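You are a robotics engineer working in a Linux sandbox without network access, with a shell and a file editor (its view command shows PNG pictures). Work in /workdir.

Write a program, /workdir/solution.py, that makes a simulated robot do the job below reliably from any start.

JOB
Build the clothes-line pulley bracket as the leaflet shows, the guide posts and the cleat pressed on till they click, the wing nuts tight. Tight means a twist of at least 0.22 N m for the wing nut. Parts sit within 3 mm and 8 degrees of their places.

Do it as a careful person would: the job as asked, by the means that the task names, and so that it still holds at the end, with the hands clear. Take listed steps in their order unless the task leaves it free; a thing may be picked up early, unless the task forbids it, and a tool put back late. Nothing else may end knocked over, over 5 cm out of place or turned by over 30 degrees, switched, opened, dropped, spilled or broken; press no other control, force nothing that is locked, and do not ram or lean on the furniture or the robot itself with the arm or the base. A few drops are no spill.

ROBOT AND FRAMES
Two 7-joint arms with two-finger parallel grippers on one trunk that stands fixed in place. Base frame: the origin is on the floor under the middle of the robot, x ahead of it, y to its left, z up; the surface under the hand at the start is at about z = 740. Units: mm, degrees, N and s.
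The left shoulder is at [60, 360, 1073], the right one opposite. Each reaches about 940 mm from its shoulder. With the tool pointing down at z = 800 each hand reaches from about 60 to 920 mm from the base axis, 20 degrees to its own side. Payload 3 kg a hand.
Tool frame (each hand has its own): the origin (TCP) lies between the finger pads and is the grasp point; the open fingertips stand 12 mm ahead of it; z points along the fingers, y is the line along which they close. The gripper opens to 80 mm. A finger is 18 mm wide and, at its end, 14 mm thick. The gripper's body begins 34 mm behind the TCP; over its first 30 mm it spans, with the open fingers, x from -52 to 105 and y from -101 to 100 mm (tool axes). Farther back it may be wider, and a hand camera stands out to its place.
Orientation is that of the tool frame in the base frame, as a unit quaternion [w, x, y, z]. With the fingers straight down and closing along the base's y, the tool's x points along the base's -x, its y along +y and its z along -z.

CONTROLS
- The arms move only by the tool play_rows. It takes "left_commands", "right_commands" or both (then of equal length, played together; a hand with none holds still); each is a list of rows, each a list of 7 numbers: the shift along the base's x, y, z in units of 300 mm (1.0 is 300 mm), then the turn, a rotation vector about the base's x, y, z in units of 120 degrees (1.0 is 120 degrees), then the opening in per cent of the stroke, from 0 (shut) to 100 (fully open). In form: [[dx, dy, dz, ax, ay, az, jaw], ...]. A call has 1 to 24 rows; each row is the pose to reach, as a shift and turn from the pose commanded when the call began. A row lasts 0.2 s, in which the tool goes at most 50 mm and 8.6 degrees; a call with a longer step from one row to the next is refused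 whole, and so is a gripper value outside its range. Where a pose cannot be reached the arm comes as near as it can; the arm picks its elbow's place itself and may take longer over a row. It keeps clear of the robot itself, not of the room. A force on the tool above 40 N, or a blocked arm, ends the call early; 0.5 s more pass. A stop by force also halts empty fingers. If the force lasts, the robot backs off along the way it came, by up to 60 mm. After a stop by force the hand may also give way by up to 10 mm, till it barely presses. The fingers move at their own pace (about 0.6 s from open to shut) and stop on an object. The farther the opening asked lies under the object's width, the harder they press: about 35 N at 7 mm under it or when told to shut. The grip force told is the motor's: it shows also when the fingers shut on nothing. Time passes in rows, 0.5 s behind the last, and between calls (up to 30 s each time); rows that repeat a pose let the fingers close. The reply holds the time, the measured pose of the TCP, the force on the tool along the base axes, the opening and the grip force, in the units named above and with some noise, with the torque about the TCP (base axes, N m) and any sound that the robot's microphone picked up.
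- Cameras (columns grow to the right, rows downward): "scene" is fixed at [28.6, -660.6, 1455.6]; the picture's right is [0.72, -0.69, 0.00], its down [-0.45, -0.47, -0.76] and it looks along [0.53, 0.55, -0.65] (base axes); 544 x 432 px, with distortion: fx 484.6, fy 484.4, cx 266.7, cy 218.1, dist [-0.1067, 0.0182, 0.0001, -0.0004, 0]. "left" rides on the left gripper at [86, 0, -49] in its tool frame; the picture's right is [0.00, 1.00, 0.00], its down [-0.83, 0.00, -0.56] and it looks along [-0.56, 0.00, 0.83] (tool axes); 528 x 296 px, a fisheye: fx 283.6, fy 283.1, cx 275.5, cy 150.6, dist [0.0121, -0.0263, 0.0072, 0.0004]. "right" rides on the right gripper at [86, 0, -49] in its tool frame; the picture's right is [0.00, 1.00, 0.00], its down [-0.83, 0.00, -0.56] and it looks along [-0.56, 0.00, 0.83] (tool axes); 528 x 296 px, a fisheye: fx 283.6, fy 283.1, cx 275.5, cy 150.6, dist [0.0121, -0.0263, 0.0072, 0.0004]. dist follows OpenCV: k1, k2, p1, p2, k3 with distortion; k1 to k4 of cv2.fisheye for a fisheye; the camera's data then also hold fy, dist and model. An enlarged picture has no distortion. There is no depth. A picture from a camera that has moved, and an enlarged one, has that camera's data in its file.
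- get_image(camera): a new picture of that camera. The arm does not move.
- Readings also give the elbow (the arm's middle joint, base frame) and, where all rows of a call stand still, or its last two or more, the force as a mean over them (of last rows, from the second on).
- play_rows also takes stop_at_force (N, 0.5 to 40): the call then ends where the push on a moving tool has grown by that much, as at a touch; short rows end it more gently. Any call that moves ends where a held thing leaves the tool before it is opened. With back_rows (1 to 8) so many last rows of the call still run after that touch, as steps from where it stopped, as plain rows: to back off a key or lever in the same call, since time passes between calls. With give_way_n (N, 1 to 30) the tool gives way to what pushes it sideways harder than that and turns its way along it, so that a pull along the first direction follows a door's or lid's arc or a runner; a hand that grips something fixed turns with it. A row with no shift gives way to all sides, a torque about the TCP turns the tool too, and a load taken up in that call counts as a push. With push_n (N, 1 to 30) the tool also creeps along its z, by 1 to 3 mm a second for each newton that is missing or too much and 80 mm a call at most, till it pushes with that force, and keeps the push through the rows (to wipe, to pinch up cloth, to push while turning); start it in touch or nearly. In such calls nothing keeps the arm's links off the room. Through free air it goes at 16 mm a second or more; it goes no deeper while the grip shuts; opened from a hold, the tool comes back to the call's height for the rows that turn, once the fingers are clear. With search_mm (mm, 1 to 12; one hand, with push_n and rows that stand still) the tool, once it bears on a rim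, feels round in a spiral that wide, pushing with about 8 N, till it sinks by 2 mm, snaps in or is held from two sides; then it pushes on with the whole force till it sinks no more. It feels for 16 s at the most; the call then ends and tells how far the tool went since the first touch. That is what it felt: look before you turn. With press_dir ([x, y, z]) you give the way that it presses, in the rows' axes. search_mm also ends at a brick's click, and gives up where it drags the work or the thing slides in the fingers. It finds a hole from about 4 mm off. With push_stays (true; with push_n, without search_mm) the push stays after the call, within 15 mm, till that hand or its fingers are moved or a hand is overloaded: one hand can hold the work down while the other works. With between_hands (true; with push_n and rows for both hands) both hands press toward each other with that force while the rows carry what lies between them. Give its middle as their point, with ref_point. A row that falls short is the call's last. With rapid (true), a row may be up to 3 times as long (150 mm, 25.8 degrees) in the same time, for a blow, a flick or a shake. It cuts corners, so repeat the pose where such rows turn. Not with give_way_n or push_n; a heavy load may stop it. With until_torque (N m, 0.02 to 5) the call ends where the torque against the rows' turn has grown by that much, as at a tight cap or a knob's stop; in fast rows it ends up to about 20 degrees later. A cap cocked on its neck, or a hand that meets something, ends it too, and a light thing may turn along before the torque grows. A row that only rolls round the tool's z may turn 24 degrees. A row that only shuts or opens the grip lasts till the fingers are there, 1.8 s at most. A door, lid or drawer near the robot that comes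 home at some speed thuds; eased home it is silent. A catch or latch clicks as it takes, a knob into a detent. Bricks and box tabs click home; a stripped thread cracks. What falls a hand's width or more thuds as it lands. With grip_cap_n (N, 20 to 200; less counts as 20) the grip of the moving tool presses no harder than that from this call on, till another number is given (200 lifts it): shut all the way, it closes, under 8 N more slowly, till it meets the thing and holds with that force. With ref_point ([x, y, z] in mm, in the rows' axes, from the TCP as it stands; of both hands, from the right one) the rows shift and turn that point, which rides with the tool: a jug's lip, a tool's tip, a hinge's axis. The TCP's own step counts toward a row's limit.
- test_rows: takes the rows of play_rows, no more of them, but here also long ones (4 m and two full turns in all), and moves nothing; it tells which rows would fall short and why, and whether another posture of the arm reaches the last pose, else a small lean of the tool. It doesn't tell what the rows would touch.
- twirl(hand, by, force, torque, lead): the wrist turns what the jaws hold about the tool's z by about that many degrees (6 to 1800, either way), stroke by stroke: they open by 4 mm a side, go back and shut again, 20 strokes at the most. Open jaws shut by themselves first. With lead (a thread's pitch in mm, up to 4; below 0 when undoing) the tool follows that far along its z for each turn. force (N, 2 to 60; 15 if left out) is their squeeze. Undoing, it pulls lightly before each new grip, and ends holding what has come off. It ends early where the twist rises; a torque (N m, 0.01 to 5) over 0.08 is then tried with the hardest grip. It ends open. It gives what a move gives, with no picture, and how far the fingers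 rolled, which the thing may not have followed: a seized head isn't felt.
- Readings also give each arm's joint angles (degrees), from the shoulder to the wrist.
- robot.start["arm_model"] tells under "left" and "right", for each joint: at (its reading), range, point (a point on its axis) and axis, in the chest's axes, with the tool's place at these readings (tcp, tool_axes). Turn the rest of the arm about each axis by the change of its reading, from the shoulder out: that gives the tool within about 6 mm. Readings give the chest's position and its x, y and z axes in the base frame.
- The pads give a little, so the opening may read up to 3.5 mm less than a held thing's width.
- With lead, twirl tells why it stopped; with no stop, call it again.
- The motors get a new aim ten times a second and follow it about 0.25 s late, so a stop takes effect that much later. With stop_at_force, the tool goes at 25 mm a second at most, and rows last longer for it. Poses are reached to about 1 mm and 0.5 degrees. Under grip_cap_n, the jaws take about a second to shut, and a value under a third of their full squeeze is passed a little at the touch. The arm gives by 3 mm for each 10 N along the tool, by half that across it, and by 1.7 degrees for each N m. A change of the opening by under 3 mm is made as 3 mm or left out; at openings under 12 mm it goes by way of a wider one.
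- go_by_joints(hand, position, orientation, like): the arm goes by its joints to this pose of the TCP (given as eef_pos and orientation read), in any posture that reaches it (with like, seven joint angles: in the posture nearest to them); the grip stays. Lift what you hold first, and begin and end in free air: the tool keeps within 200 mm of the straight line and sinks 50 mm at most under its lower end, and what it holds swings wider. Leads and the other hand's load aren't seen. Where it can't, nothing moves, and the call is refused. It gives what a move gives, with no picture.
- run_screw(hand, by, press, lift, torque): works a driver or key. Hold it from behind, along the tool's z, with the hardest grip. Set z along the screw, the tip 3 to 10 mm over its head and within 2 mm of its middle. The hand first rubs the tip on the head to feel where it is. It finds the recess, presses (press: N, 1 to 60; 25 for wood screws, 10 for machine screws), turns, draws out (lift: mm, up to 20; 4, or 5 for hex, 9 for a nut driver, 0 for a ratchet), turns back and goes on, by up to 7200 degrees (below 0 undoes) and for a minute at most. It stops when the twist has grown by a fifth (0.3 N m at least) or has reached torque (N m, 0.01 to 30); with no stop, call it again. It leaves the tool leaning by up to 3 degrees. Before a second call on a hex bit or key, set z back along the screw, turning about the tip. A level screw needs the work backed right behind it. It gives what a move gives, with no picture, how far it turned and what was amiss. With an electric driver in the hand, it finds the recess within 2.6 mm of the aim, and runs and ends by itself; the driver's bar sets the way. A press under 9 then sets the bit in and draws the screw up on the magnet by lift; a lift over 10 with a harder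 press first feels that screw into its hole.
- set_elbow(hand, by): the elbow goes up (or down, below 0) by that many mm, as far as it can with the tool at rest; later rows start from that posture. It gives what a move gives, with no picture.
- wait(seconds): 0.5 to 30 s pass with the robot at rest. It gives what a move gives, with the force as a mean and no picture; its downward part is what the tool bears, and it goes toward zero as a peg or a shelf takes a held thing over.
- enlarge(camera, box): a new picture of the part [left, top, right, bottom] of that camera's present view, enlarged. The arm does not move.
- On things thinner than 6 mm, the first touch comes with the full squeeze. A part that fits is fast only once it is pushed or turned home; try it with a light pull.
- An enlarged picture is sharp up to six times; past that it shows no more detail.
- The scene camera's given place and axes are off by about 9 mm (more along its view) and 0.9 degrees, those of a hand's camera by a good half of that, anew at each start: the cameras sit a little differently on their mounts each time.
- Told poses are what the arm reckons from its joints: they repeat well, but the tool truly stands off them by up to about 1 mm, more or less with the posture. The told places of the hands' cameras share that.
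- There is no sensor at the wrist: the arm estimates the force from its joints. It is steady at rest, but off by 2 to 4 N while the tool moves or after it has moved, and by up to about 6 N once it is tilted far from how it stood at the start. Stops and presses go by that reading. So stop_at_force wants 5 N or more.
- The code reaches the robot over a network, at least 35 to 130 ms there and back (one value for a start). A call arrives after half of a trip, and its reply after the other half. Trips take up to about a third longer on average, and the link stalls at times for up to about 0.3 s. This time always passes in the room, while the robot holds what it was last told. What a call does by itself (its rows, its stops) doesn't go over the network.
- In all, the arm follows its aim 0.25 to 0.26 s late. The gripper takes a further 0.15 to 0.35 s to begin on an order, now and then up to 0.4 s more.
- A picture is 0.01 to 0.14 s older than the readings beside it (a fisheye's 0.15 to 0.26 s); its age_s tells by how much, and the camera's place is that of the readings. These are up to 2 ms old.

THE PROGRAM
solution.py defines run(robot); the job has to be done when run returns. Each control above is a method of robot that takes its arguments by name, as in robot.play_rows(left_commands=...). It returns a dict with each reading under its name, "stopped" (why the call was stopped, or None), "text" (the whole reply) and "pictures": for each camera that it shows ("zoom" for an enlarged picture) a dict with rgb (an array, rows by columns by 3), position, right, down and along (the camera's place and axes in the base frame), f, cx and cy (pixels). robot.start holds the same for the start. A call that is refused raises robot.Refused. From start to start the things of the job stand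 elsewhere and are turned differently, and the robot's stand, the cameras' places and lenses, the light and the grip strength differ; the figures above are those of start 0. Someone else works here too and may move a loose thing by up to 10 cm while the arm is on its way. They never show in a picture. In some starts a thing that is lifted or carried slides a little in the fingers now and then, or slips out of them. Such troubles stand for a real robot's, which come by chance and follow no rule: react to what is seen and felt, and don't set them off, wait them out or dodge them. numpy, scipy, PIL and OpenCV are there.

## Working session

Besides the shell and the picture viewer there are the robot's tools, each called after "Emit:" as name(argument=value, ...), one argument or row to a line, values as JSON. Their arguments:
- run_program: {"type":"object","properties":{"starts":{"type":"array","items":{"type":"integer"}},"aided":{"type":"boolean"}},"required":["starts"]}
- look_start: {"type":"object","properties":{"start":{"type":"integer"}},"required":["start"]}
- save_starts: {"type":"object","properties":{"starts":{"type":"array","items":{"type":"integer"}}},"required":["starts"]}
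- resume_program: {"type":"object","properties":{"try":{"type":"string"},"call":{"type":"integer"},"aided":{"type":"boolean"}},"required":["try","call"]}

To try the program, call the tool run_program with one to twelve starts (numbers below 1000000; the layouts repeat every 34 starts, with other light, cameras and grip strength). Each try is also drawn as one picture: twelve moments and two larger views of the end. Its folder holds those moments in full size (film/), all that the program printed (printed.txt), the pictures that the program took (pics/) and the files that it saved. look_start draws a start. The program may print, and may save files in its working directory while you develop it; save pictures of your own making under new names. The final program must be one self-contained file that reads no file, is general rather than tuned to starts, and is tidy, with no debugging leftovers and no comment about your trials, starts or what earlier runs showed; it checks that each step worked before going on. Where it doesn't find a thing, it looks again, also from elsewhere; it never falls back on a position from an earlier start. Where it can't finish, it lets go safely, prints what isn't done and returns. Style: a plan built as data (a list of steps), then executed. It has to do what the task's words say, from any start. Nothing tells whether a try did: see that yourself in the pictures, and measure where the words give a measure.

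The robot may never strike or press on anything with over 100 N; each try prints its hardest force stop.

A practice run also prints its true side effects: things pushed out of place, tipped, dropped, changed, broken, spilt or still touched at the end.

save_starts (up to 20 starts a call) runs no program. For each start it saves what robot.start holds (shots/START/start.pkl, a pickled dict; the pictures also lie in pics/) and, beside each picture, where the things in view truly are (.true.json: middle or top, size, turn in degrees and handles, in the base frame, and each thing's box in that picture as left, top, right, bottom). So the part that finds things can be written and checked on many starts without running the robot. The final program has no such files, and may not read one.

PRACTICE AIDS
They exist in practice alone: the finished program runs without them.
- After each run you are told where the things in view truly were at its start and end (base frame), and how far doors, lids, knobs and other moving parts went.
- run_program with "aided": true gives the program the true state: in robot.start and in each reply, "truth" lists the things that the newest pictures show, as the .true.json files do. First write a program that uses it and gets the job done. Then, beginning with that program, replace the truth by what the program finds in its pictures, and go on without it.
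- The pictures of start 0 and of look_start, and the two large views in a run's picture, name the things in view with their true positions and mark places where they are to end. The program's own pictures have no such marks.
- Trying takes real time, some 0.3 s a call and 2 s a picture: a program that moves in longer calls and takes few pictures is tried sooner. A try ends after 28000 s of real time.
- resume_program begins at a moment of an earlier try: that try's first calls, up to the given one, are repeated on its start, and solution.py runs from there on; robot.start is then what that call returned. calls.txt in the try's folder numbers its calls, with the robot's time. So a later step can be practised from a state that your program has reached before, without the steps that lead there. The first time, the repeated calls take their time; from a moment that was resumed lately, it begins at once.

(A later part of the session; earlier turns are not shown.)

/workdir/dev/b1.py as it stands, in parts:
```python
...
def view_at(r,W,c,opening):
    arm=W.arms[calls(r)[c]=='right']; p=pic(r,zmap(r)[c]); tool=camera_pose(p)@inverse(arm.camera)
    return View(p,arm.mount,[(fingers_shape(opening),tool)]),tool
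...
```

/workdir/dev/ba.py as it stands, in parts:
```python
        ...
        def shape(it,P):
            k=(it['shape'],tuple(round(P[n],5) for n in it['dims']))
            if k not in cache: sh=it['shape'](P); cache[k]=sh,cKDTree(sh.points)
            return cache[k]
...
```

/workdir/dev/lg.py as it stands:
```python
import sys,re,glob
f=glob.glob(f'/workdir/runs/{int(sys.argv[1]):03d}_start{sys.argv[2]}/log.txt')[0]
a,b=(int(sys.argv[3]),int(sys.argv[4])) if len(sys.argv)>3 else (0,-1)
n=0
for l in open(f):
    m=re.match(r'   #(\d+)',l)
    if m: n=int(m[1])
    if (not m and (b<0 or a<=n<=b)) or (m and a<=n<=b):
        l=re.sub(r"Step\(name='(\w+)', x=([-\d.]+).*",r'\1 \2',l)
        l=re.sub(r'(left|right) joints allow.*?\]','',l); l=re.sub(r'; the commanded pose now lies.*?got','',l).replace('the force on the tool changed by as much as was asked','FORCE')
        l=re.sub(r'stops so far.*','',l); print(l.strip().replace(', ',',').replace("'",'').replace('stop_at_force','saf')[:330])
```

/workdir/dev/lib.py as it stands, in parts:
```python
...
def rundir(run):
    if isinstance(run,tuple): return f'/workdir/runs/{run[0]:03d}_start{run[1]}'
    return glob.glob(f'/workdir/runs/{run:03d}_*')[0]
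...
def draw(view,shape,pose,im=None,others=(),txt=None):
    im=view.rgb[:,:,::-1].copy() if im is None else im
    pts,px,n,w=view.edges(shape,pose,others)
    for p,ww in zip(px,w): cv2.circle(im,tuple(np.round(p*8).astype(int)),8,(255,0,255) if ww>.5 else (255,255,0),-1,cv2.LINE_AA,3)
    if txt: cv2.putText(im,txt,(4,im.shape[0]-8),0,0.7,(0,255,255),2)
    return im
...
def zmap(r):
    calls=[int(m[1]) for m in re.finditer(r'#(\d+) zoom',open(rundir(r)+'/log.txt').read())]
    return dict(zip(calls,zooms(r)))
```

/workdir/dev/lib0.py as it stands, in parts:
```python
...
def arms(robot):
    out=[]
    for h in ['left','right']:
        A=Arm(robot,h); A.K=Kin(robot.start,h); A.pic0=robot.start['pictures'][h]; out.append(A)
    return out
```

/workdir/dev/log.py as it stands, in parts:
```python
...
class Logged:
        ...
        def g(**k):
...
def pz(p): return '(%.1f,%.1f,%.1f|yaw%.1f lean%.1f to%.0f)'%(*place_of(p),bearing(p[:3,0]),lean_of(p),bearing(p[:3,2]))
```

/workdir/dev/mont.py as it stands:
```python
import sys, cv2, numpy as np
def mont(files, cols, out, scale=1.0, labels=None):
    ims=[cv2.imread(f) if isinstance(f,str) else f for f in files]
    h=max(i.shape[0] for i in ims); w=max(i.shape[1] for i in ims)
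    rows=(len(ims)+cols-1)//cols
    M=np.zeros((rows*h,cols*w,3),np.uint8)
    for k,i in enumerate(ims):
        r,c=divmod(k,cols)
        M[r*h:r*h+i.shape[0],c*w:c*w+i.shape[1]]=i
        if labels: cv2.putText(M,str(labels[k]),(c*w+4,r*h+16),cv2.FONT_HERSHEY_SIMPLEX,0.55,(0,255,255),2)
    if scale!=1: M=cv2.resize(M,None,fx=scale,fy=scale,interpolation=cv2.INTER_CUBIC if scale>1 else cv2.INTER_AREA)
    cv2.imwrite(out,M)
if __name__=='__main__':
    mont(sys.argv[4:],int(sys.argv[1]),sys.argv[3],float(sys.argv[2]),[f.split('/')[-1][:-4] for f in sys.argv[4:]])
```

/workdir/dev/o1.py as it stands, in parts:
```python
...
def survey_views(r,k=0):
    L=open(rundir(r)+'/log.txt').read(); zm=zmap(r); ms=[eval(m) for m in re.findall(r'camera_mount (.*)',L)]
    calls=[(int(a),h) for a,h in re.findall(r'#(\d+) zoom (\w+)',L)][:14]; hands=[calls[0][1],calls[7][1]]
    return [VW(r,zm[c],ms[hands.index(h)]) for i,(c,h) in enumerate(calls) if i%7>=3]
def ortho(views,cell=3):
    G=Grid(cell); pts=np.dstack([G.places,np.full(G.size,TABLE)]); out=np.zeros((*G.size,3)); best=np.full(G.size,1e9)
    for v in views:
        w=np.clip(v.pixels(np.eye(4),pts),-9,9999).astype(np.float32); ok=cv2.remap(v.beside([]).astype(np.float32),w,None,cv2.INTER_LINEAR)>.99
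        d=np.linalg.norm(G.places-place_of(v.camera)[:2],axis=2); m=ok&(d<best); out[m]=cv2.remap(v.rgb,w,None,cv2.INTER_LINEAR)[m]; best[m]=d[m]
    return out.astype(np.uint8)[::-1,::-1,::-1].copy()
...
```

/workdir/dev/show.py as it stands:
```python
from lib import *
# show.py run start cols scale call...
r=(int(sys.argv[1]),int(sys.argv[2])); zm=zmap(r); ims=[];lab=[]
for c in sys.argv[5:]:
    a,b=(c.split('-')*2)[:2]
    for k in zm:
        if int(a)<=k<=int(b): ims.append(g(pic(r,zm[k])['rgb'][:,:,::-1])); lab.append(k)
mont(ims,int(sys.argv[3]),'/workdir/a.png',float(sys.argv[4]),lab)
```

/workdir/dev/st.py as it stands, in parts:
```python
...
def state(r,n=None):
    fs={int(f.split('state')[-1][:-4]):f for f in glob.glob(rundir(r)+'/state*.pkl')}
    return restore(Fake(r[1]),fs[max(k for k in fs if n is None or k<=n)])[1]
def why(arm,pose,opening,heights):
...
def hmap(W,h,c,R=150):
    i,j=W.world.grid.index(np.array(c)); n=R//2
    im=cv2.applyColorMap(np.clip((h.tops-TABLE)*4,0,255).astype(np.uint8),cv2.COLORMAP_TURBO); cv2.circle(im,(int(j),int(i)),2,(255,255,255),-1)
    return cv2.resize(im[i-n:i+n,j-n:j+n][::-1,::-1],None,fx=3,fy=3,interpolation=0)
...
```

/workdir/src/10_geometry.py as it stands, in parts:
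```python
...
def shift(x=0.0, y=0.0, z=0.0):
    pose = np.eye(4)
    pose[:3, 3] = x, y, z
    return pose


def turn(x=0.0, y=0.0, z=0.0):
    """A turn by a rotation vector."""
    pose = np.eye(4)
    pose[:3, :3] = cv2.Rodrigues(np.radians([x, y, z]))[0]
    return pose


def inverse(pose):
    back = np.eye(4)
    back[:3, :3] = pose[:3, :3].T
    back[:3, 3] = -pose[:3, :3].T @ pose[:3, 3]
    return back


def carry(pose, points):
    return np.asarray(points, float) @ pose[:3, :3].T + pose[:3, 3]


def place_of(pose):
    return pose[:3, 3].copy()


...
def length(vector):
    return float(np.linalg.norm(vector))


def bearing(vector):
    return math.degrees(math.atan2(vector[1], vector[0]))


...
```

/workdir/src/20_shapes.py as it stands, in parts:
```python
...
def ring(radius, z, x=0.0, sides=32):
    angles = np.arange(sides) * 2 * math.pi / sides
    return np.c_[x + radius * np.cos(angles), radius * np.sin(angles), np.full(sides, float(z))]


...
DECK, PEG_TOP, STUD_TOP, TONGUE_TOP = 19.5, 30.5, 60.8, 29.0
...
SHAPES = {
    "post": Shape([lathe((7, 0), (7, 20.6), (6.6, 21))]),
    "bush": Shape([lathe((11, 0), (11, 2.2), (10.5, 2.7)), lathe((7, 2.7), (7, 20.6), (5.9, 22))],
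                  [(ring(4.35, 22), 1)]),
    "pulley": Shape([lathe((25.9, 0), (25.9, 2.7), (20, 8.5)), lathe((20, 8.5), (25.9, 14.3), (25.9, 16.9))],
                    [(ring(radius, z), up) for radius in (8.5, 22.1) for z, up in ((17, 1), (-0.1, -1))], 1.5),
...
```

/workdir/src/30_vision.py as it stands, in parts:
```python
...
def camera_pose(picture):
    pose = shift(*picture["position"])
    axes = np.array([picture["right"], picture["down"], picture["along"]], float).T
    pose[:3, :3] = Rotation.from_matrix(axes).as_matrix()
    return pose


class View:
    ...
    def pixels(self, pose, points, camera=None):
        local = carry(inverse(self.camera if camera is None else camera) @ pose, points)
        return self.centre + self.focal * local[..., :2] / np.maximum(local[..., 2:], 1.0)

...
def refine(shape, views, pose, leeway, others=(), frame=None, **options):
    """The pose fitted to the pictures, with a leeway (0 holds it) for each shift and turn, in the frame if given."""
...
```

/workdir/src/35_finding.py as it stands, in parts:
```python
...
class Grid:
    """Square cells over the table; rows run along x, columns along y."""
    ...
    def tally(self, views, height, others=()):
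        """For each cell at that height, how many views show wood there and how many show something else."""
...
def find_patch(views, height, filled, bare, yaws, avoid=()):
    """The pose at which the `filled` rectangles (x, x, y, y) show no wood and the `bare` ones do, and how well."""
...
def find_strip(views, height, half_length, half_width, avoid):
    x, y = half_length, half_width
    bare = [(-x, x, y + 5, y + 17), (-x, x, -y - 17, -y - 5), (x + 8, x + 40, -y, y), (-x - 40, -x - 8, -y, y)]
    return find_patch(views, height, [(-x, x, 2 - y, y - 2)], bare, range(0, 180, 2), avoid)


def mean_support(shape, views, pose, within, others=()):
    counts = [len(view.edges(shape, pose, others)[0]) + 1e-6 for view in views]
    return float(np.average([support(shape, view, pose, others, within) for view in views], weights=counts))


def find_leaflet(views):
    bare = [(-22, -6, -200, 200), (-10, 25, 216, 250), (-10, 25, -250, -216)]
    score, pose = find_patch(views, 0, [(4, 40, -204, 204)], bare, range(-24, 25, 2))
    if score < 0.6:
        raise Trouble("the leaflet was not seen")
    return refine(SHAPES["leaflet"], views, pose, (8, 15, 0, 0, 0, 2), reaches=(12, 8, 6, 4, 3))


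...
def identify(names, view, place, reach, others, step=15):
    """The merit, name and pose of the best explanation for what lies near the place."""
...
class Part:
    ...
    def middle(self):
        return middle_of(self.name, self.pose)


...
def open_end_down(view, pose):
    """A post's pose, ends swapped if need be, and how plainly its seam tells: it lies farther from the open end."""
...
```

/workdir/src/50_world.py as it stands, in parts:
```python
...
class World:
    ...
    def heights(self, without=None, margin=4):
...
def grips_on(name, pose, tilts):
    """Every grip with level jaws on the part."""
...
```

```bash
cd /workdir/dev; cat o1.py; python3 lg.py 26 86 0 60 | grep -v zoom | cut -c1-120 | head -30; python3 show.py 26 86 4 0.5 1-30
```

```text
from lib import *
import re
def survey_views(r,k=0):
    L=open(rundir(r)+'/log.txt').read(); zm=zmap(r); ms=[eval(m) for m in re.findall(r'camera_mount (.*)',L)]
    calls=[(int(a),h) for a,h in re.findall(r'#(\d+) zoom (\w+)',L)][:14]; hands=[calls[0][1],calls[7][1]]
    return [VW(r,zm[c],ms[hands.index(h)]) for i,(c,h) in enumerate(calls) if i%7>=3]
def ortho(views,cell=3):
    G=Grid(cell); pts=np.dstack([G.places,np.full(G.size,TABLE)]); out=np.zeros((*G.size,3)); best=np.full(G.size,1e9)
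    for v in views:
        w=np.clip(v.pixels(np.eye(4),pts),-9,9999).astype(np.float32); ok=cv2.remap(v.beside([]).astype(np.float32),w,None,cv2.INTER_LINEAR)>.99
        d=np.linalg.norm(G.places-place_of(v.camera)[:2],axis=2); m=ok&(d<best); out[m]=cv2.remap(v.rgb,w,None,cv2.INTER_LINEAR)[m]; best[m]=d[m]
    return out.astype(np.uint8)[::-1,::-1,::-1].copy()
if __name__=='__main__':
    ims=[ortho(survey_views((12,s))) for s in (0,3,12,15)]
    for im in ims:
        for x in range(200,1300,200): cv2.putText(im,str(x),(0,int((1300-x)/3)),0,.4,(0,255,255))
        for y in range(-800,900,200): cv2.putText(im,'|'+str(y),(int((900-y)/3),395),0,.4,(0,255,255))
    mont(ims,2,'/workdir/a.png',1.2)
#1 2.3 r go_b  p=[329.4,-519.8,1079.7] F=[0.5,0.2,-1.3] M=-0.18 w=80.0 g=0.0
#2 4.3 l go_b  p=[530.2,274.6,1110.4] F=[1.2,-1.0,0.7] M=0.03 w=80.0 g=0.1
#3 5.8 l play1  p=[530.2,274.7,1110.2] F=[0.8,-1.0,1.3] M=0.03 w=12.2 g=0.0
#5 7.2 l play1  p=[530.2,274.7,1110.2] F=[0.8,-1.0,1.3] M=0.02 w=44.2 g=0.1
#7 8.7 l play1  p=[530.2,274.7,1110.2] F=[0.9,-1.1,1.2] M=0.02 w=80.0 g=0.1
camera_mount [-1.56,-1.15,-20.31,0.38,0.03,0.44]
#9 10.2 l play1  p=[530.2,274.7,1110.2] F=[0.8,-1.0,1.3] M=0.02 w=80.0 g=0.1
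#12 11.8 l go_b  p=[640.3,275.5,1109.8] F=[-0.1,-0.9,0.9] M=0.12 w=80.0 g=0.0
#13 12.6 l play1  p=[640.0,275.3,1109.9] F=[0.2,-1.0,1.1] M=0.11 w=80.0 g=0.0
#16 15.2 l go_b  p=[329.5,520.0,1080.3] F=[2.8,-0.5,3.2] M=0.21 w=80.0 g=0.1
#17 18.2 r go_b  p=[529.8,-275.1,1109.6] F=[0.4,1.3,-1.6] M=-0.15 w=80.0 g=0.1
#18 20.3 r play1  p=[530.0,-275.6,1109.9] F=[-0.2,0.4,0.3] M=-0.22 w=12.0 g=0.1
#20 21.7 r play1  p=[529.7,-274.8,1109.9] F=[-1.0,1.2,-0.4] M=-0.27 w=44.0 g=0.1
#22 23.0 r play1  p=[529.7,-274.8,1109.9] F=[-1.0,1.2,-0.4] M=-0.27 w=80.0 g=0.1
camera_mount [0.98,7.65,1.09,0.32,-0.78,0.07]
#24 24.6 r play1  p=[529.7,-274.8,1109.9] F=[-1.0,1.1,-0.4] M=-0.29 w=80.0 g=0.0
#27 26.1 r go_b  p=[640.0,-275.1,1110.2] F=[-0.6,-0.1,-0.5] M=-0.36 w=80.0 g=0.1
#28 26.9 r play1  p=[639.8,-275.3,1110.1] F=[-0.7,-0.2,-0.9] M=-0.25 w=80.0 g=0.0
#31 32.9 r go_b  p=[489.1,-204.6,1110.1] F=[-0.8,2.8,-1.7] M=-0.21 w=80.0 g=0.1
#32 33.7 r play1  p=[489.9,-205.0,1110.2] F=[-0.8,2.5,-2.2] M=-0.18 w=80.0 g=0.1
#35 35.2 r go_b  p=[599.6,-205.0,1109.8] F=[-1.1,-0.3,-0.4] M=-0.01 w=80.0 g=0.1
#36 36.0 r play1  p=[599.6,-205.1,1110.0] F=[-1.2,-0.2,-0.5] M=0.06 w=80.0 g=0.0
#39 38.5 r go_b  p=[329.8,-520.2,1079.9] F=[0.8,0.4,-1.0] M=-0.19 w=80.0 g=0.0
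#40 40.7 l go_b  p=[489.9,344.5,1109.9] F=[2.0,-0.6,2.7] M=0.0 w=80.0 g=0.1
#41 41.5 l play1  p=[489.8,344.7,1109.9] F=[2.1,-0.7,2.6] M=-0.01 w=80.0 g=0.0
#44 43.0 l go_b  p=[600.4,345.3,1109.3] F=[-0.4,-1.7,2.0] M=0.16 w=80.0 g=0.0
#45 43.8 l play1  p=[600.1,345.2,1109.7] F=[-0.4,-1.8,2.0] M=0.2 w=80.0 g=0.1
survey (536.8,113.9,740.0|yaw-88.7 lean0.0 to0) bar:1.00@644,96/0 cleat:0.95@745,-321/90 pulley:0.94@561,423/0 pulley:0.
STEP post -80.0 call 47 t 43.8
#48 59.2 l go_b  p=[684.6,300.8,890.0] F=[0.3,-0.7,2.4] M=0.22 w=80.0 g=0.0
```

View /workdir/a.png

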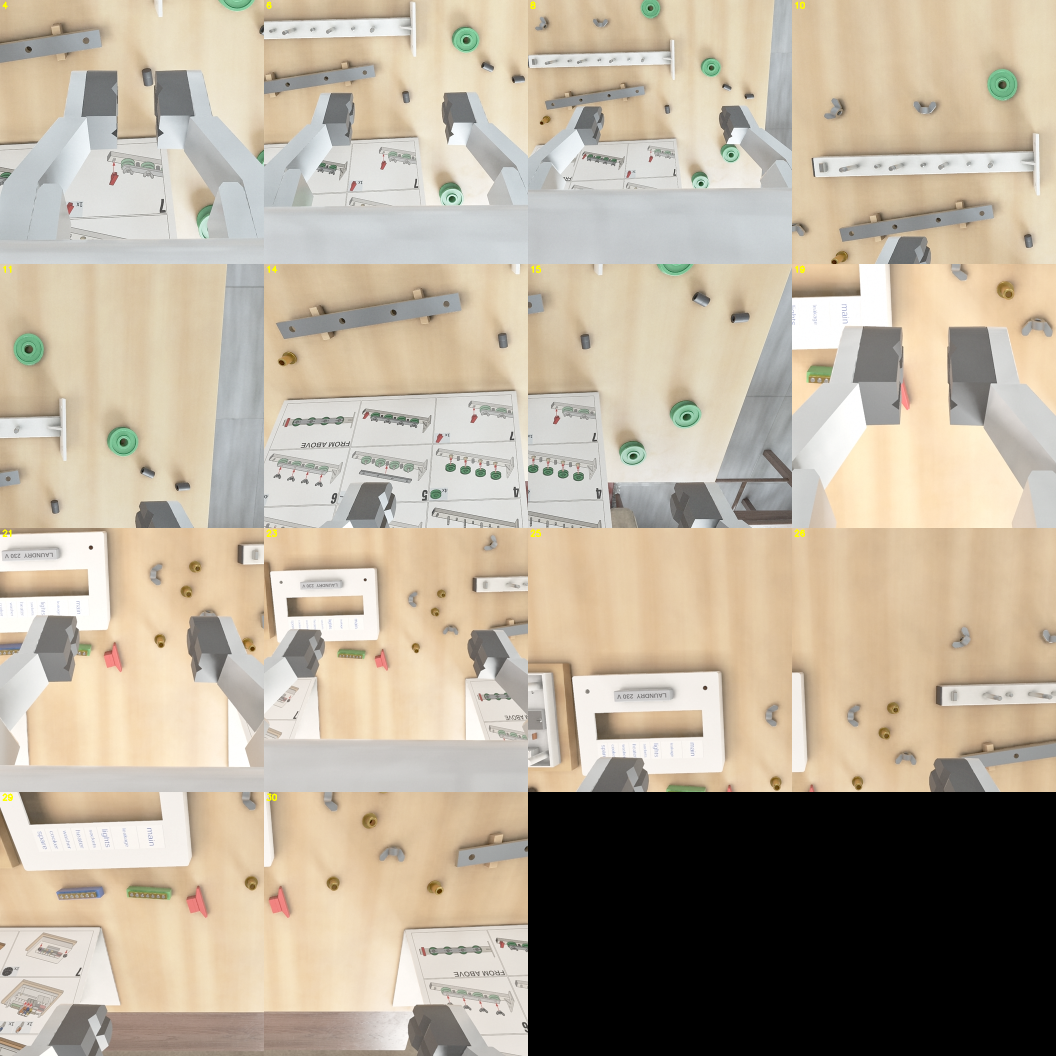

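```bash
cd /workdir/dev; cat > b1x.py <<'E'
from o1 import *
vs=survey_views((26,86)); lf=find_leaflet(vs); print(lf[:2,3])
avoid=[(lf,(0,400,-260,260))]
for k in range(3):
    t=time.time(); s,p=find_strip(vs,DECK,199,17.5,avoid); print(s,p[:2,3],bearing(p[:3,0]),time.time()-t); avoid.append((p,(-199,199,-18,18)))
E
python3 b1x.py; cat show.py; python3 show.py 26 74 6 0.45 33-38; cp ../a.png /tmp/a1.png;  python3 show.py 26 73 6 0.45 168-173; cp ../a.png /tmp/a2.png; python3 show.py 26 84 6 0.45 216-221; cp ../a.png /tmp/a3.png; python3 -c "
import cv2,numpy as np
ims=[cv2.imread(f'/tmp/a{i}.png') for i in (1,2,3)]; w=min(i.shape[1] for i in ims); cv2.imwrite('/workdir/a.png',np.vstack([i[:,:950] for i in ims]))"
```

```text
[519.74 106.01]
0.46097561717033386 [460. 600.] 0.0 0.5421862602233887
0.48336300253868103 [460. 640.] 2.0 0.5398857593536377
0.44113439321517944 [ 660. -508.] 88.0 0.5388309955596924
from lib import *
# show.py run start cols scale call...
r=(int(sys.argv[1]),int(sys.argv[2])); zm=zmap(r); ims=[];lab=[]
for c in sys.argv[5:]:
    a,b=(c.split('-')*2)[:2]
    for k in zm:
        if int(a)<=k<=int(b): ims.append(g(pic(r,zm[k])['rgb'][:,:,::-1])); lab.append(k)
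mont(ims,int(sys.argv[3]),'/workdir/a.png',float(sys.argv[4]),lab)
```

View /workdir/a.png

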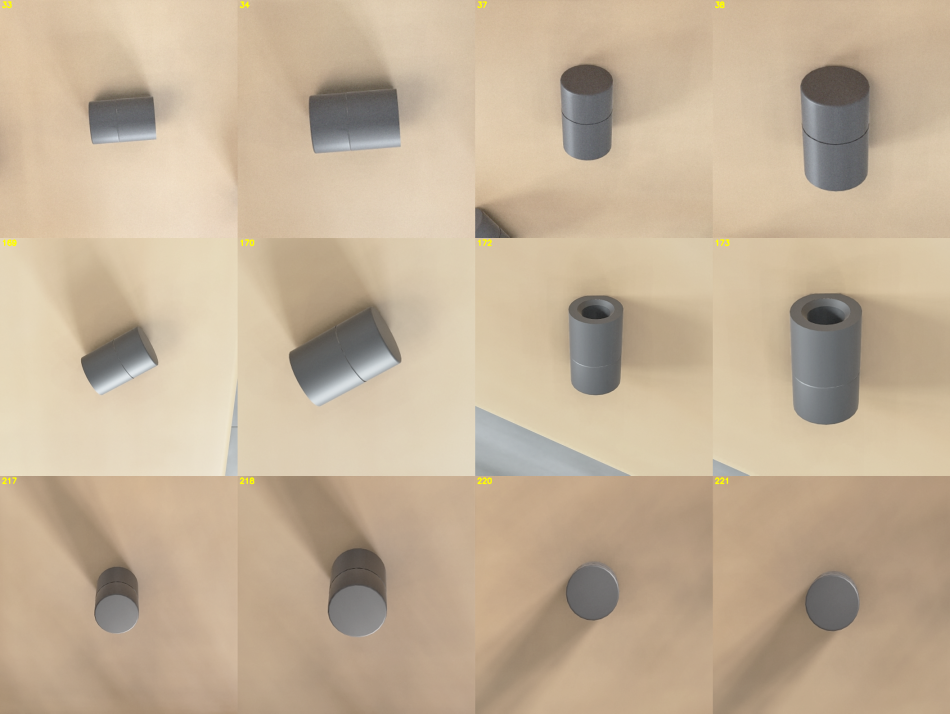

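```bash
cd /workdir/dev; cat lib.py | cut -c1-220; cat b1.py | cut -c1-220; cat > b1x.py <<'E'
from o1 import *
vs=survey_views((26,86))
bare = [(-22, -6, -200, 200), (-10, 25, 216, 250), (-10, 25, -250, -216)]
avoid=[]
for k in range(3):
    s,p=find_patch(vs, 0, [(4, 40, -204, 204)], bare, range(-24, 25, 2),avoid); q=refine(SHAPES["leaflet"], vs, p, (8, 15, 0, 0, 0, 2), reaches=(12, 8, 6, 4, 3)); print(s,p[:2,3],bearing(p[:3,0]),mean_support(SHAPES['leaflet'],vs,q,4)); avoid.append((p,(-20,60,-210,210)))
G=Grid(4.); wood,other=G.tally(vs,0); im=np.dstack([other,wood,wood*0])*100
cv2.imwrite('/workdir/a.png',np.vstack([cv2.resize(np.clip(im,0,255).astype(np.uint8)[::-1,::-1],None,fx=2,fy=2),ortho(vs,2)])[100:1100])
E
python3 b1x.py
```

```text
import glob,json,sys,time,pickle,os
exec(''.join(open(f).read() for f in sorted(glob.glob('/workdir/src/*.py'))))
from mont import mont
np.set_printoptions(suppress=True,linewidth=200,precision=2)
def rundir(run):
    if isinstance(run,tuple): return f'/workdir/runs/{run[0]:03d}_start{run[1]}'
    return glob.glob(f'/workdir/runs/{run:03d}_*')[0]
def pic(run,n):
    f=glob.glob(rundir(run)+f'/pics/{n:03d}_zoom.png')[0]
    d=json.load(open(f[:-4]+'.json')); d['rgb']=cv2.imread(f)[:,:,::-1].copy(); return d
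def zooms(run): return sorted(int(os.path.basename(f).split('_')[0]) for f in glob.glob(rundir(run)+'/pics/*_zoom.png'))
def draw(view,shape,pose,im=None,others=(),txt=None):
    im=view.rgb[:,:,::-1].copy() if im is None else im
    pts,px,n,w=view.edges(shape,pose,others)
    for p,ww in zip(px,w): cv2.circle(im,tuple(np.round(p*8).astype(int)),8,(255,0,255) if ww>.5 else (255,255,0),-1,cv2.LINE_AA,3)
    if txt: cv2.putText(im,txt,(4,im.shape[0]-8),0,0.7,(0,255,255),2)
    return im
CAM=shift(86,0,-49); CAM[:3,:3]=Rotation.from_matrix(np.array([[0,1,0],[-.83,0,-.56],[-.56,0,.83]]).T).as_matrix()
def VW(r,n,mount=np.zeros(6),opening=80):
    p=pic(r,n); return View(p,np.array(mount,float),[(fingers_shape(opening),camera_pose(p)@inverse(CAM))])
def g(im): return (255*(im/255.)**0.6).astype(np.uint8)
import re
def zmap(r):
    calls=[int(m[1]) for m in re.finditer(r'#(\d+) zoom',open(rundir(r)+'/log.txt').read())]
    return dict(zip(calls,zooms(r)))
from st import *
import re
def calls(r):
    out={}
    for l in open(rundir(r)+'/log.txt'):
        m=re.match(r'   #(\d+) zoom (\w+)',l)
        if m: out[int(m[1])]=m[2]
    return out
def view_at(r,W,c,opening):
    arm=W.arms[calls(r)[c]=='right']; p=pic(r,zmap(r)[c]); tool=camera_pose(p)@inverse(arm.camera)
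    return View(p,arm.mount,[(fingers_shape(opening),tool)]),tool
if __name__=='__main__':
  ims=[]
  for s,c in ((48,389),(51,448),(55,457),(58,462),(43,500),(63,469)):
    r=(23,s); W=state(r,c); v,tool=view_at(r,W,c,24)
    held=inverse(tool_pose((0,0,9),0))
    best=None
    for dx in range(-6,7,2):
      for dz in (-2,0,2):
        p=refine(SHAPES['bar'],[v],tool@shift(dx,0,dz)@held,(3,.5,2,.3,1,.5),frame=tool@shift(z=3)); sc=support(SHAPES['bar'],v,p)
        if best is None or sc>best[0]: best=sc,p
    h=inverse(tool)@best[1]; print(s,W.arms[calls(r)[c]=='right'].mount,round(best[0],2),np.r_[place_of(h)-place_of(held),turn_between(held,h)].round(2))
    ims.append(draw(v,SHAPES['bar'],tool@held))
  mont(ims,3,'/workdir/a.png',.9)
0.9798564910888672 [516. 112.] 2.0 0.5617695757170058
0.9775580763816833 [788. 116.] 2.0 0.9378901940621454
0.7524519562721252 [ 504. -532.] 2.0 0.5915782487737367
```

View /workdir/a.png

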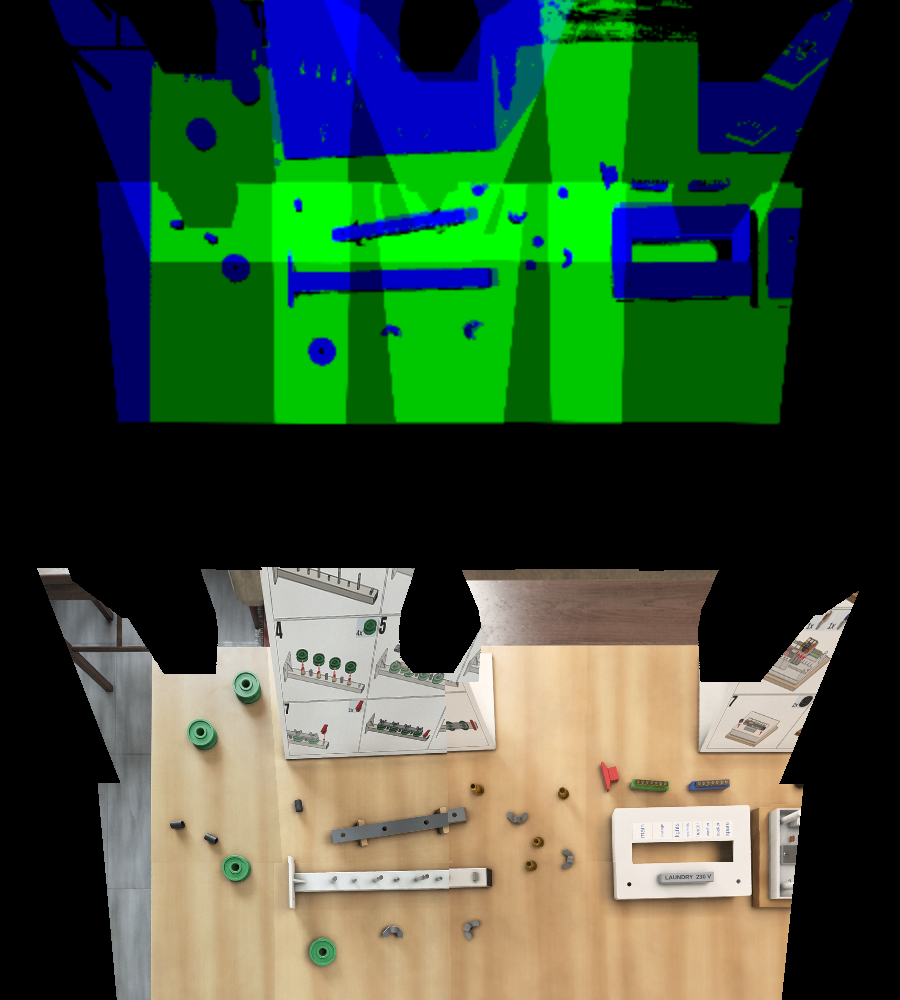

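```bash
cd /workdir/dev; cat ed.py; cat > b1x.py <<'E'
from b1 import *
ims=[]
for s,c0,c,at in ((74,37,38,(606,237)),(73,169,170,(727,459)),(84,217,218,(449,42))):
    r=(26,s); W=state(r,c); v0,_=view_at(r,W,c0,30); v,_=view_at(r,W,c,30)
    sc,_,p=identify(['post'],v0,np.r_[at,747],8,[]); q,ratio=open_end_down(v,p); print(sc,pz(q),ratio)
    ims+=[draw(v0,SHAPES['post'],p),draw(v,SHAPES['post'],p)]
    eye = carry(inverse(p), place_of(v.camera)); print(eye)
    angles = math.atan2(eye[1], eye[0]) + np.radians(np.arange(-56, 57, 2)); heights = np.arange(0, 21.01, 0.05)
    points = np.stack(np.broadcast_arrays(7 * np.cos(angles)[:, None], 7 * np.sin(angles)[:, None], heights), -1)
    st=cv2.remap(v.rgb, v.pixels(p, points).astype(np.float32), None, cv2.INTER_LINEAR); ims.append(cv2.resize(g(st[:,:,::-1]),(528,528)))
mont(ims,3,'/workdir/a.png',.6)
E
python3 b1x.py
```

```text
def sub(f,a,b):
    f='/workdir/src/'+f; s=open(f).read(); assert s.count(a)==1,(f,a,s.count(a)); open(f,'w').write(s.replace(a,b))
def between(f,a,b,new):
    f='/workdir/src/'+f; s=open(f).read(); i=s.index(a); j=s.index(b,i) if b else len(s); open(f,'w').write(s[:i]+new+s[j:])
0.8838782510529286 (608.9,225.4,747.0|yaw4.6 lean90.0 to95) 2.7348988
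[ -3.69 160.38 121.56]
0.9041804121008106 (721.4,469.7,747.0|yaw-149.4 lean90.0 to-59) 3.9268978
[ 73.97 183.38  49.84]
0.8838822593476532 (449.2,41.9,761.0|yaw0.0 lean180.0 to-90) 1.3679439
[-94.17   4.12 209.78]
```

View /workdir/a.png

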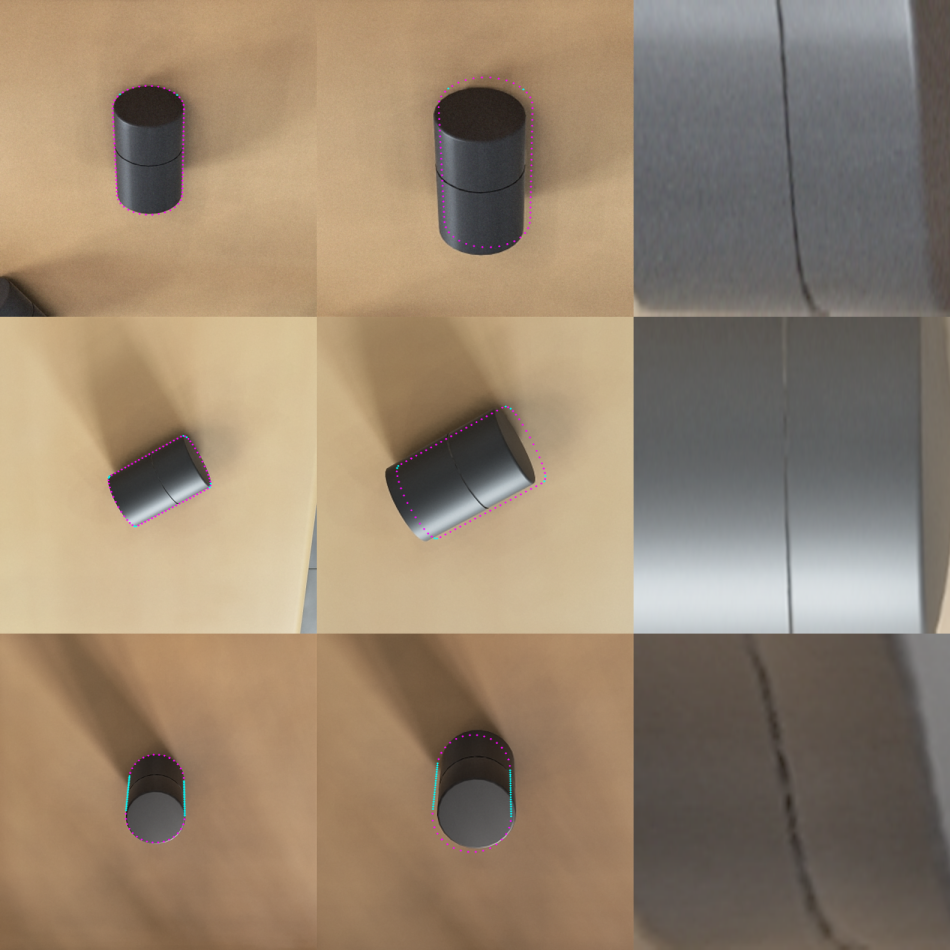

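```bash
cd /workdir/dev; cat > b1x.py <<'E'
from b1 import *
for s in (74,69,84,76):
    r=(26,s); L=open(rundir(r)+'/log.txt').read().split('\n'); zm=zmap(r); out=[]
    calls_=[(i,int(m[1]),l) for i,l in enumerate(L) for m in [re.match(r'   #(\d+)',l)] if m]
    prs=[(a,b,c) for a,b,c in zip(calls_,calls_[1:],calls_[2:]) if 'zoom' not in a[2] and 'zoom' in b[2] and 'zoom' in c[2] and b[1]>31 and 'survey' not in ''.join(L[b[0]:b[0]+16])]
    for a,b,c in prs[::3]:
        p,q=pic(r,zm[b[1]]),pic(r,zm[c[1]])
        # warp p into q by told rotation, measure the residual shift
        K=lambda d:np.array([[d['f'],0,d['cx']],[0,d['f'],d['cy']],[0,0,1]])
        P,Q=camera_pose(p),camera_pose(q); H=K(q)@Q[:3,:3].T@P[:3,:3]@np.linalg.inv(K(p))
        w=cv2.warpPerspective(p['rgb'],H,q['rgb'].shape[1::-1]); gr=lambda im:(lambda t:cv2.GaussianBlur(t,(0,0),1.5)-cv2.GaussianBlur(t,(0,0),5))(np.log(im.astype(np.float32).mean(2)+20))
        n=w.shape[0]; m=n//4; res=cv2.matchTemplate(gr(w),gr(q['rgb'])[m:-m,m:-m],cv2.TM_CCOEFF_NORMED); _,mx,_,loc=cv2.minMaxLoc(res)
        depth=(Q[2,3]-770)/-Q[2,2]; d=(np.array(loc)-m)*depth/q['f']
        out.append(f"{a[2].split()[3]}:{d[0]:.1f},{d[1]:.1f}|{length(P[:3,3]-Q[:3,3]):.1f}")
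    print(s,p.get('age_s'),' '.join(out))
E
python3 b1x.py
```

```text
74 0.233 go_b:0.3,-0.2|0.2 go_b:0.7,-0.1|0.3 play3:0.0,0.2|0.1 go_b:-0.1,0.0|0.3 play3:0.0,0.0|0.2 go_b:0.0,0.0|0.1 play3:0.0,0.5|0.0 play3:-0.5,0.2|0.2 play3:0.0,0.0|0.1 play3:-0.2,-0.2|0.2 play3:0.4,0.0|0.2 play3:0.0,-0.2|0.1 play3:0.4,-0.2|0.3 play3:-0.2,0.2|0.1 play3:0.0,0.0|0.1 play3:0.2,-0.2|0.1 play3:0.0,0.4|0.1 play3:-0.2,-0.2|0.1 play1:0.0,0.0|0.0
69 0.198 go_b:-0.1,0.4|0.1 play2:0.0,0.0|0.0 go_b:0.1,0.1|0.0 go_b:-0.4,0.0|0.1 play3:-0.2,0.0|0.1 go_b:0.0,-0.1|0.1 play3:-0.2,0.0|0.2 play3:0.1,0.0|0.2 play3:0.0,-0.3|0.2 play3:-0.2,0.0|0.1 play3:0.2,-0.4|0.2 play3:0.6,0.0|0.1 play3:0.2,-0.2|0.1 play3:0.0,-0.2|0.1 play3:0.0,0.0|0.1 play3:0.0,0.2|0.1 play3:0.2,-0.2|0.1 play3:0.0,0.0|0.1 play3:-0.2,-0.2|0.1
84 0.21 go_b:-0.4,0.6|0.2 go_b:-0.6,-0.5|0.2 play3:-0.2,0.3|0.2 go_b:0.3,0.9|0.1 go_b:0.1,-0.1|0.2 play1:0.0,0.0|0.0 go_b:0.0,-0.1|0.2 go_b:0.0,0.0|0.1 play3:-0.2,0.7|0.1 play3:-0.2,0.2|0.2 play3:0.1,0.1|0.2 play3:0.0,0.1|0.1 play3:-0.4,0.2|0.1 play3:0.0,0.2|0.1 play3:-0.2,0.8|0.1 play3:0.0,0.4|0.2 play3:-0.2,0.0|0.2 play3:0.2,-0.2|0.1 play3:0.0,0.4|0.2 play3:0.2,-0.2|0.1 play3:-0.4,0.0|0.2 play1:0.0,0.0|0.0
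76 0.167 go_b:0.0,-0.8|0.3 go_b:0.1,0.4|0.1 play3:-0.2,0.3|0.1 go_b:-0.2,0.0|0.1 play3:0.0,0.0|0.1 go_b:-0.2,0.5|0.1 go_b:-0.4,0.2|0.1 play1:0.0,0.0|0.1 play3:0.1,0.0|0.1 play3:0.2,0.0|0.1 play3:0.3,0.0|0.2 play3:0.0,0.4|0.2 play3:0.0,-0.2|0.2 play3:0.0,0.0|0.2 play3:0.0,-0.2|0.2 play3:-0.2,-0.4|0.1 play3:0.0,-0.2|0.1 play3:0.0,-0.4|0.2 play3:-0.2,0.0|0.1 play3:0.0,0.2|0.1
```

```bash
cd /workdir/dev; cat > b1x.py <<'E'
from b1 import *
out=[]
for f in sorted(glob.glob('/workdir/runs/026_start*')):
    r=(26,int(f.split('start')[1])); L=open(f+'/log.txt').read().split('\n'); W=state(r,40 if r[1]!=86 else 60)
    for i,l in enumerate(L):
        m=re.match(r'measure post True \S+ \(([-\d.]+),([-\d.]+),([-\d.]+)\|yaw([-\d.]+) lean([\d.]+) to(-?\d+)',l)
        if not m: continue
        x,y,z,yaw,lean,to=map(float,m.groups()); c=int(re.match(r'   #(\d+)',L[i-2])[1]); v,_=view_at(r,W,c,30)
        p=shift(x,y,z)@turn(z=yaw)@turn(x=lean); p=refine(SHAPES['post'],[v],p,(3,3,0,0,0,5*(lean==90)))
        q,ratio=open_end_down(v,p); eye=carry(inverse(q),place_of(v.camera)); tone=np.log(v.rgb.astype(np.float32).mean(2)+15); tone=cv2.GaussianBlur(tone,(0,0),1.5)
        face=cv2.remap(tone,v.pixels(q,np.array([ring(rr,21*(eye[2]>0)) for rr in (1,2,3,4,5)])).astype(np.float32),None,1)
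        out.append((round(abs(eye[2]-10.5)/length(eye),2),'closed' if eye[2]>0 else 'open',round(float(face.std()),3),round(float(ratio),1)))
print('seam ratios',sorted(o[3] for o in out)[:14],len(out))
for k in ('closed','open'): print(k,[(float(o[0]),o[2]) for o in sorted(out) if o[1]==k and o[0]>.35])
E
python3 b1x.py
```

```text
seam ratios [1.0, 1.0, 1.0, 1.0, 1.1, 1.1, 1.1, 1.1, 1.1, 1.1, 1.1, 1.1, 1.1, 1.2] 188
closed [(0.38, 0.025), (0.39, 0.033), (0.39, 0.382), (0.4, 0.027), (0.42, 0.019), (0.42, 0.022), (0.42, 0.121), (0.42, 0.299), (0.42, 0.331), (0.43, 0.0), (0.45, 0.135), (0.51, 0.021), (0.51, 0.045), (0.52, 0.026), (0.53, 0.022), (0.53, 0.023), (0.53, 0.029), (0.53, 0.031), (0.53, 0.039), (0.53, 0.044), (0.53, 0.055), (0.54, 0.02), (0.54, 0.029), (0.55, 0.022), (0.55, 0.024), (0.55, 0.033), (0.55, 0.039), (0.56, 0.026), (0.56, 0.027), (0.56, 0.029), (0.56, 0.03), (0.58, 0.304), (0.59, 0.116), (0.59, 0.267), (0.6, 0.121), (0.61, 0.106), (0.61, 0.119), (0.86, 0.032), (0.86, 0.045), (0.86, 0.045), (0.86, 0.045), (0.86, 0.045), (0.86, 0.045), (0.86, 0.046), (0.86, 0.047), (0.86, 0.047), (0.86, 0.048), (0.86, 0.048), (0.86, 0.048), (0.86, 0.049), (0.86, 0.05), (0.86, 0.05), (0.86, 0.051), (0.86, 0.052), (0.86, 0.052), (0.86, 0.052), (0.86, 0.056), (0.86, 0.057), (0.87, 0.031), (0.87, 0.034), (0.87, 0.035), (0.87, 0.035), (0.87, 0.036), (0.87, 0.042), (0.87, 0.044), (0.87, 0.044), (0.87, 0.044), (0.87, 0.044), (0.87, 0.044), (0.87, 0.044), (0.87, 0.044), (0.87, 0.045), (0.87, 0.045), (0.87, 0.045), (0.87, 0.046), (0.87, 0.047), (0.87, 0.048), (0.87, 0.048), (0.87, 0.05), (0.87, 0.051), (0.87, 0.052), (0.87, 0.052), (0.87, 0.053), (0.87, 0.053), (0.87, 0.056), (0.87, 0.057), (0.87, 0.057), (0.87, 0.058), (0.87, 0.058), (0.87, 0.059), (0.87, 0.061), (0.87, 0.063),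 (0.87, 0.067), (0.87, 0.067), (0.87, 0.072), (0.88, 0.024), (0.88, 0.034), (0.88, 0.035), (0.88, 0.037), (0.88, 0.038), (0.88, 0.039), (0.88, 0.04), (0.88, 0.04), (0.88, 0.04), (0.88, 0.041), (0.88, 0.041), (0.88, 0.044), (0.88, 0.045), (0.88, 0.046), (0.88, 0.049), (0.88, 0.05), (0.88, 0.05), (0.88, 0.051), (0.88, 0.051), (0.88, 0.052), (0.95, 0.028)]
open [(0.43, 0.279), (0.51, 0.0), (0.55, 0.312), (0.61, 0.028), (0.61, 0.036), (0.61, 0.1), (0.62, 0.03), (0.62, 0.194), (0.62, 0.231), (0.62, 0.329), (0.64, 0.086), (0.64, 0.278), (0.65, 0.036), (0.65, 0.1), (0.66, 0.202), (0.68, 0.024), (1.04, 0.035)]
```

```bash
cd /workdir/runs; grep -h open_end_down 026_start*/log.txt | awk '{k=$3; a[k]=a[k]" "$5} END{for(k in a) print k": "a[k]}' | cut -c1-900; grep -B3 -m2 'measure post' 026_start69/log.txt | cut -c1-120
```

```text
0:  3.8 7.9 28.7 69.4 44.0 67.1 23.1 39.3 10.1 24.7 38.2 40.0 82.6 75.0 80.3 76.8 83.2 89.0 12.0 25.4 23.4 29.5 98.0 14.1 24.8 46.5 39.7 26.7 28.3 49.7 35.9 20.5 55.5 10.1 50.4 31.9 32.6 69.4 31.8 23.4 28.8 14.5 33.1 33.1 20.0 27.8 35.6 39.4 46.6 55.5 19.3 59.8 96.9 75.3 114.5 95.6 18.2 46.0 59.1 34.6 70.2 4.6 1.2 6.3 40.6 58.1 46.4 39.1 47.5 56.2 23.7 15.2 21.2 2.5 4.7 39.7 2.9
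90:  2.9 4.4 33.8 23.9 61.5 197.5 59.5 93.9 15.9 92.1 37.3 7.5 25.6 23.3 16.9 20.2 22.7 5.6 54.2 44.7 62.2 111.4 34.5 107.4 65.8 31.7 3.9 62.1 73.3 154.9 12.0 2.7 10.0 22.3 3.7 24.9 24.7 57.7 14.0 15.5 55.7 116.2 26.4 27.5 21.1 23.0 40.6 110.8 58.4 37.6 22.8 43.4 57.7 52.0 45.6 183.0 43.2 119.4 28.7 37.9 4.8 56.1 26.5 53.0 5.5 21.1 11.4 85.2 42.1 158.2 32.6 102.4 2.9 97.4 77.9 89.8 88.2 37.4 137.6 35.9 36.2 76.4 78.9 30.3 37.1 34.7 56.0 48.5 133.7 20.8 59.1 1.4 71.3 108.1 32.7 42.5 2.6 34.6 49.7 8.8 35.6 18.5 30.3 84.6 29.3 29.4 34.6 112.4
180:  1.2 1.6 1.4
   #32 zoom right
   #33 zoom right
open_end_down lean 90 ratio 37.3
measure post True 0.96 (440.5,234.6,747.0|yaw-68.4 lean90.0 to22)
--
   #36 zoom left
   #37 zoom left
open_end_down lean 90 ratio 7.5
measure post True 0.98 (444.4,233.3,747.0|yaw-68.2 lean90.0 to22)
```

```bash
cd /workdir/dev; python3 lg.py 26 84 430 520 | grep -v '^#' | grep -E 'STEP|pulley|survey|put' | cut -c1-150 | head -24; cat > b1x.py <<'E'
from st import *
W=state((26,84),412); w=W.world
p=min((p for p in w.loose if p.name=='pulley'),key=lambda p:length(p.middle[:2]-(892,278))); p.pose=shift(892.5,277.6,740)
print(pz(w.leaflet),w.next_stands,[(q.name,q.middle.round()) for q in w.loose])
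h=w.heights(without=p); import collections
for t in (0,-10,15,30,45,54):
    print(t,' '.join(f"{gr.heading:.0f}:{why(W.arms[0],gr.pose,gr.opening,h)}" for gr in sorted(grips_on('pulley',p.pose,[t]),key=lambda g:g.heading)[::2]))
cv2.imwrite('/workdir/a.png',hmap(W,h,p.middle[:2],250))
E
python3 b1x.py
```

```text
survey (552.3,4.6,740.0|yaw-91.4 lean0.1 to-141) bar:1.00@648,-1/0 pulley:0.96@470,416/0 nut:0.91@498,-288/90 cleat:0.89@601,-254/90 nut:0.80@733,-58/
STEP pulley 40.0 call 430 t 561.4
measure pulley True 0.93 (472.3,416.9,740.0|yaw0.0 lean0.0 to0)
measure pulley True 0.93 (472.3,417.2,740.0|yaw0.0 lean0.0 to0)
pick left pulley tilt 0 w=51.0
in_hand pulley 0.96 [-0.1,0.1,-0.1,0.0,0.1,0.0]
in_hand pulley 0.93 [-0.4,-0.1,-0.2,-0.0,0.1,-0.0]
seated pulley 0.93 [-0.3,0.1,0.1,0.0,0.0,0.0]
STEP pulley 120.0 call 453 t 598.9
measure pulley True 0.91 (891.6,275.5,740.0|yaw0.0 lean0.0 to0)
measure pulley True 0.97 (894.9,277.4,740.0|yaw0.0 lean0.0 to0)
pick left pulley tilt 54 w=49.9
put (507.9,324.0,740.0|yaw0.0 lean0.0 to0)
measure pulley True 0.90 (507.8,324.4,740.0|yaw0.0 lean0.0 to0)
measure pulley True 0.93 (507.8,324.4,740.0|yaw0.0 lean0.0 to0)
pick left pulley tilt 0 w=49.8
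in_hand pulley 0.96 [0.2,-0.5,0.0,-0.0,0.3,0.0]
in_hand pulley 0.96 [0.3,-0.1,0.1,0.0,0.5,-0.0]
seated pulley 0.90 [-0.4,0.6,0.5,0.0,0.0,0.0]
STEP bar 0 call 493 t 658.9
STEP nut -120.0 call 518 t 692.4
(792.3,-7.0,740.0|yaw-0.0 lean0.0 to0) {-1: np.float64(555.0), 1: inf} [('bar', array([648.,  -2., 758.])), ('pulley', array([470., 416., 748.])), ('nut', array([ 498., -288.,  748.])), ('nut', array([ 712., -195.,  748.])), ('cleat', array([ 601., -253.,  748.])), ('nut', array([734., -59., 748.])), ('nut', array([ 841., -383.,  748.])), ('pulley', array([892., 278., 748.])), ('post', array([ 726., -599.,  747.])), ('post', array([ 840., -704.,  747.])), ('post', array([ 890., -661.,  747.]))]
0 -180:gap-197 -150:gap-266 -120:gap-245 -90:gap-196 -60:gap-253 -30:gap-242 0:gap-197 30:gap-266 60:gap-245 90:gap-25 120:gap-30 150:gap-123
-10 -180:gap-179 -150:gap-262 -120:gap-262 -90:gap-211 -60:gap-271 -30:gap-268 0:gap-214 30:gap-267 60:gap-7 90:gap-31 120:gap-31 150:gap-104
15 -180:gap-226 -150:gap-266 -120:gap-92 -90:gap-172 -60:gap-199 -30:gap-89 0:gap-169 30:gap-255 60:gap-265 90:gap-193 120:gap-180 150:gap-171
30 -180:gap-260 -150:gap-267 -120:gap-20 -90:gap-33 -60:gap-33 -30:gap-59 0:gap-147 30:gap-238 60:gap-275 90:gap-231 120:gap-245 150:gap-231
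45 -180:gap-279 -150:gap-266 -120:gap-38 -90:gap-38 -60:gap-35 -30:gap-42 0:gap-130 30:gap-221 60:gap-284 90:gap-272 120:gap-279 150:gap-256
54 -180:gap-287 -150:gap-264 -120:gap-48 -90:gap-48 -60:gap-36 -30:gap-36 0:gap-120 30:gap-216 60:gap-289 90:gap-284 120:gap-293 150:gap-279
```

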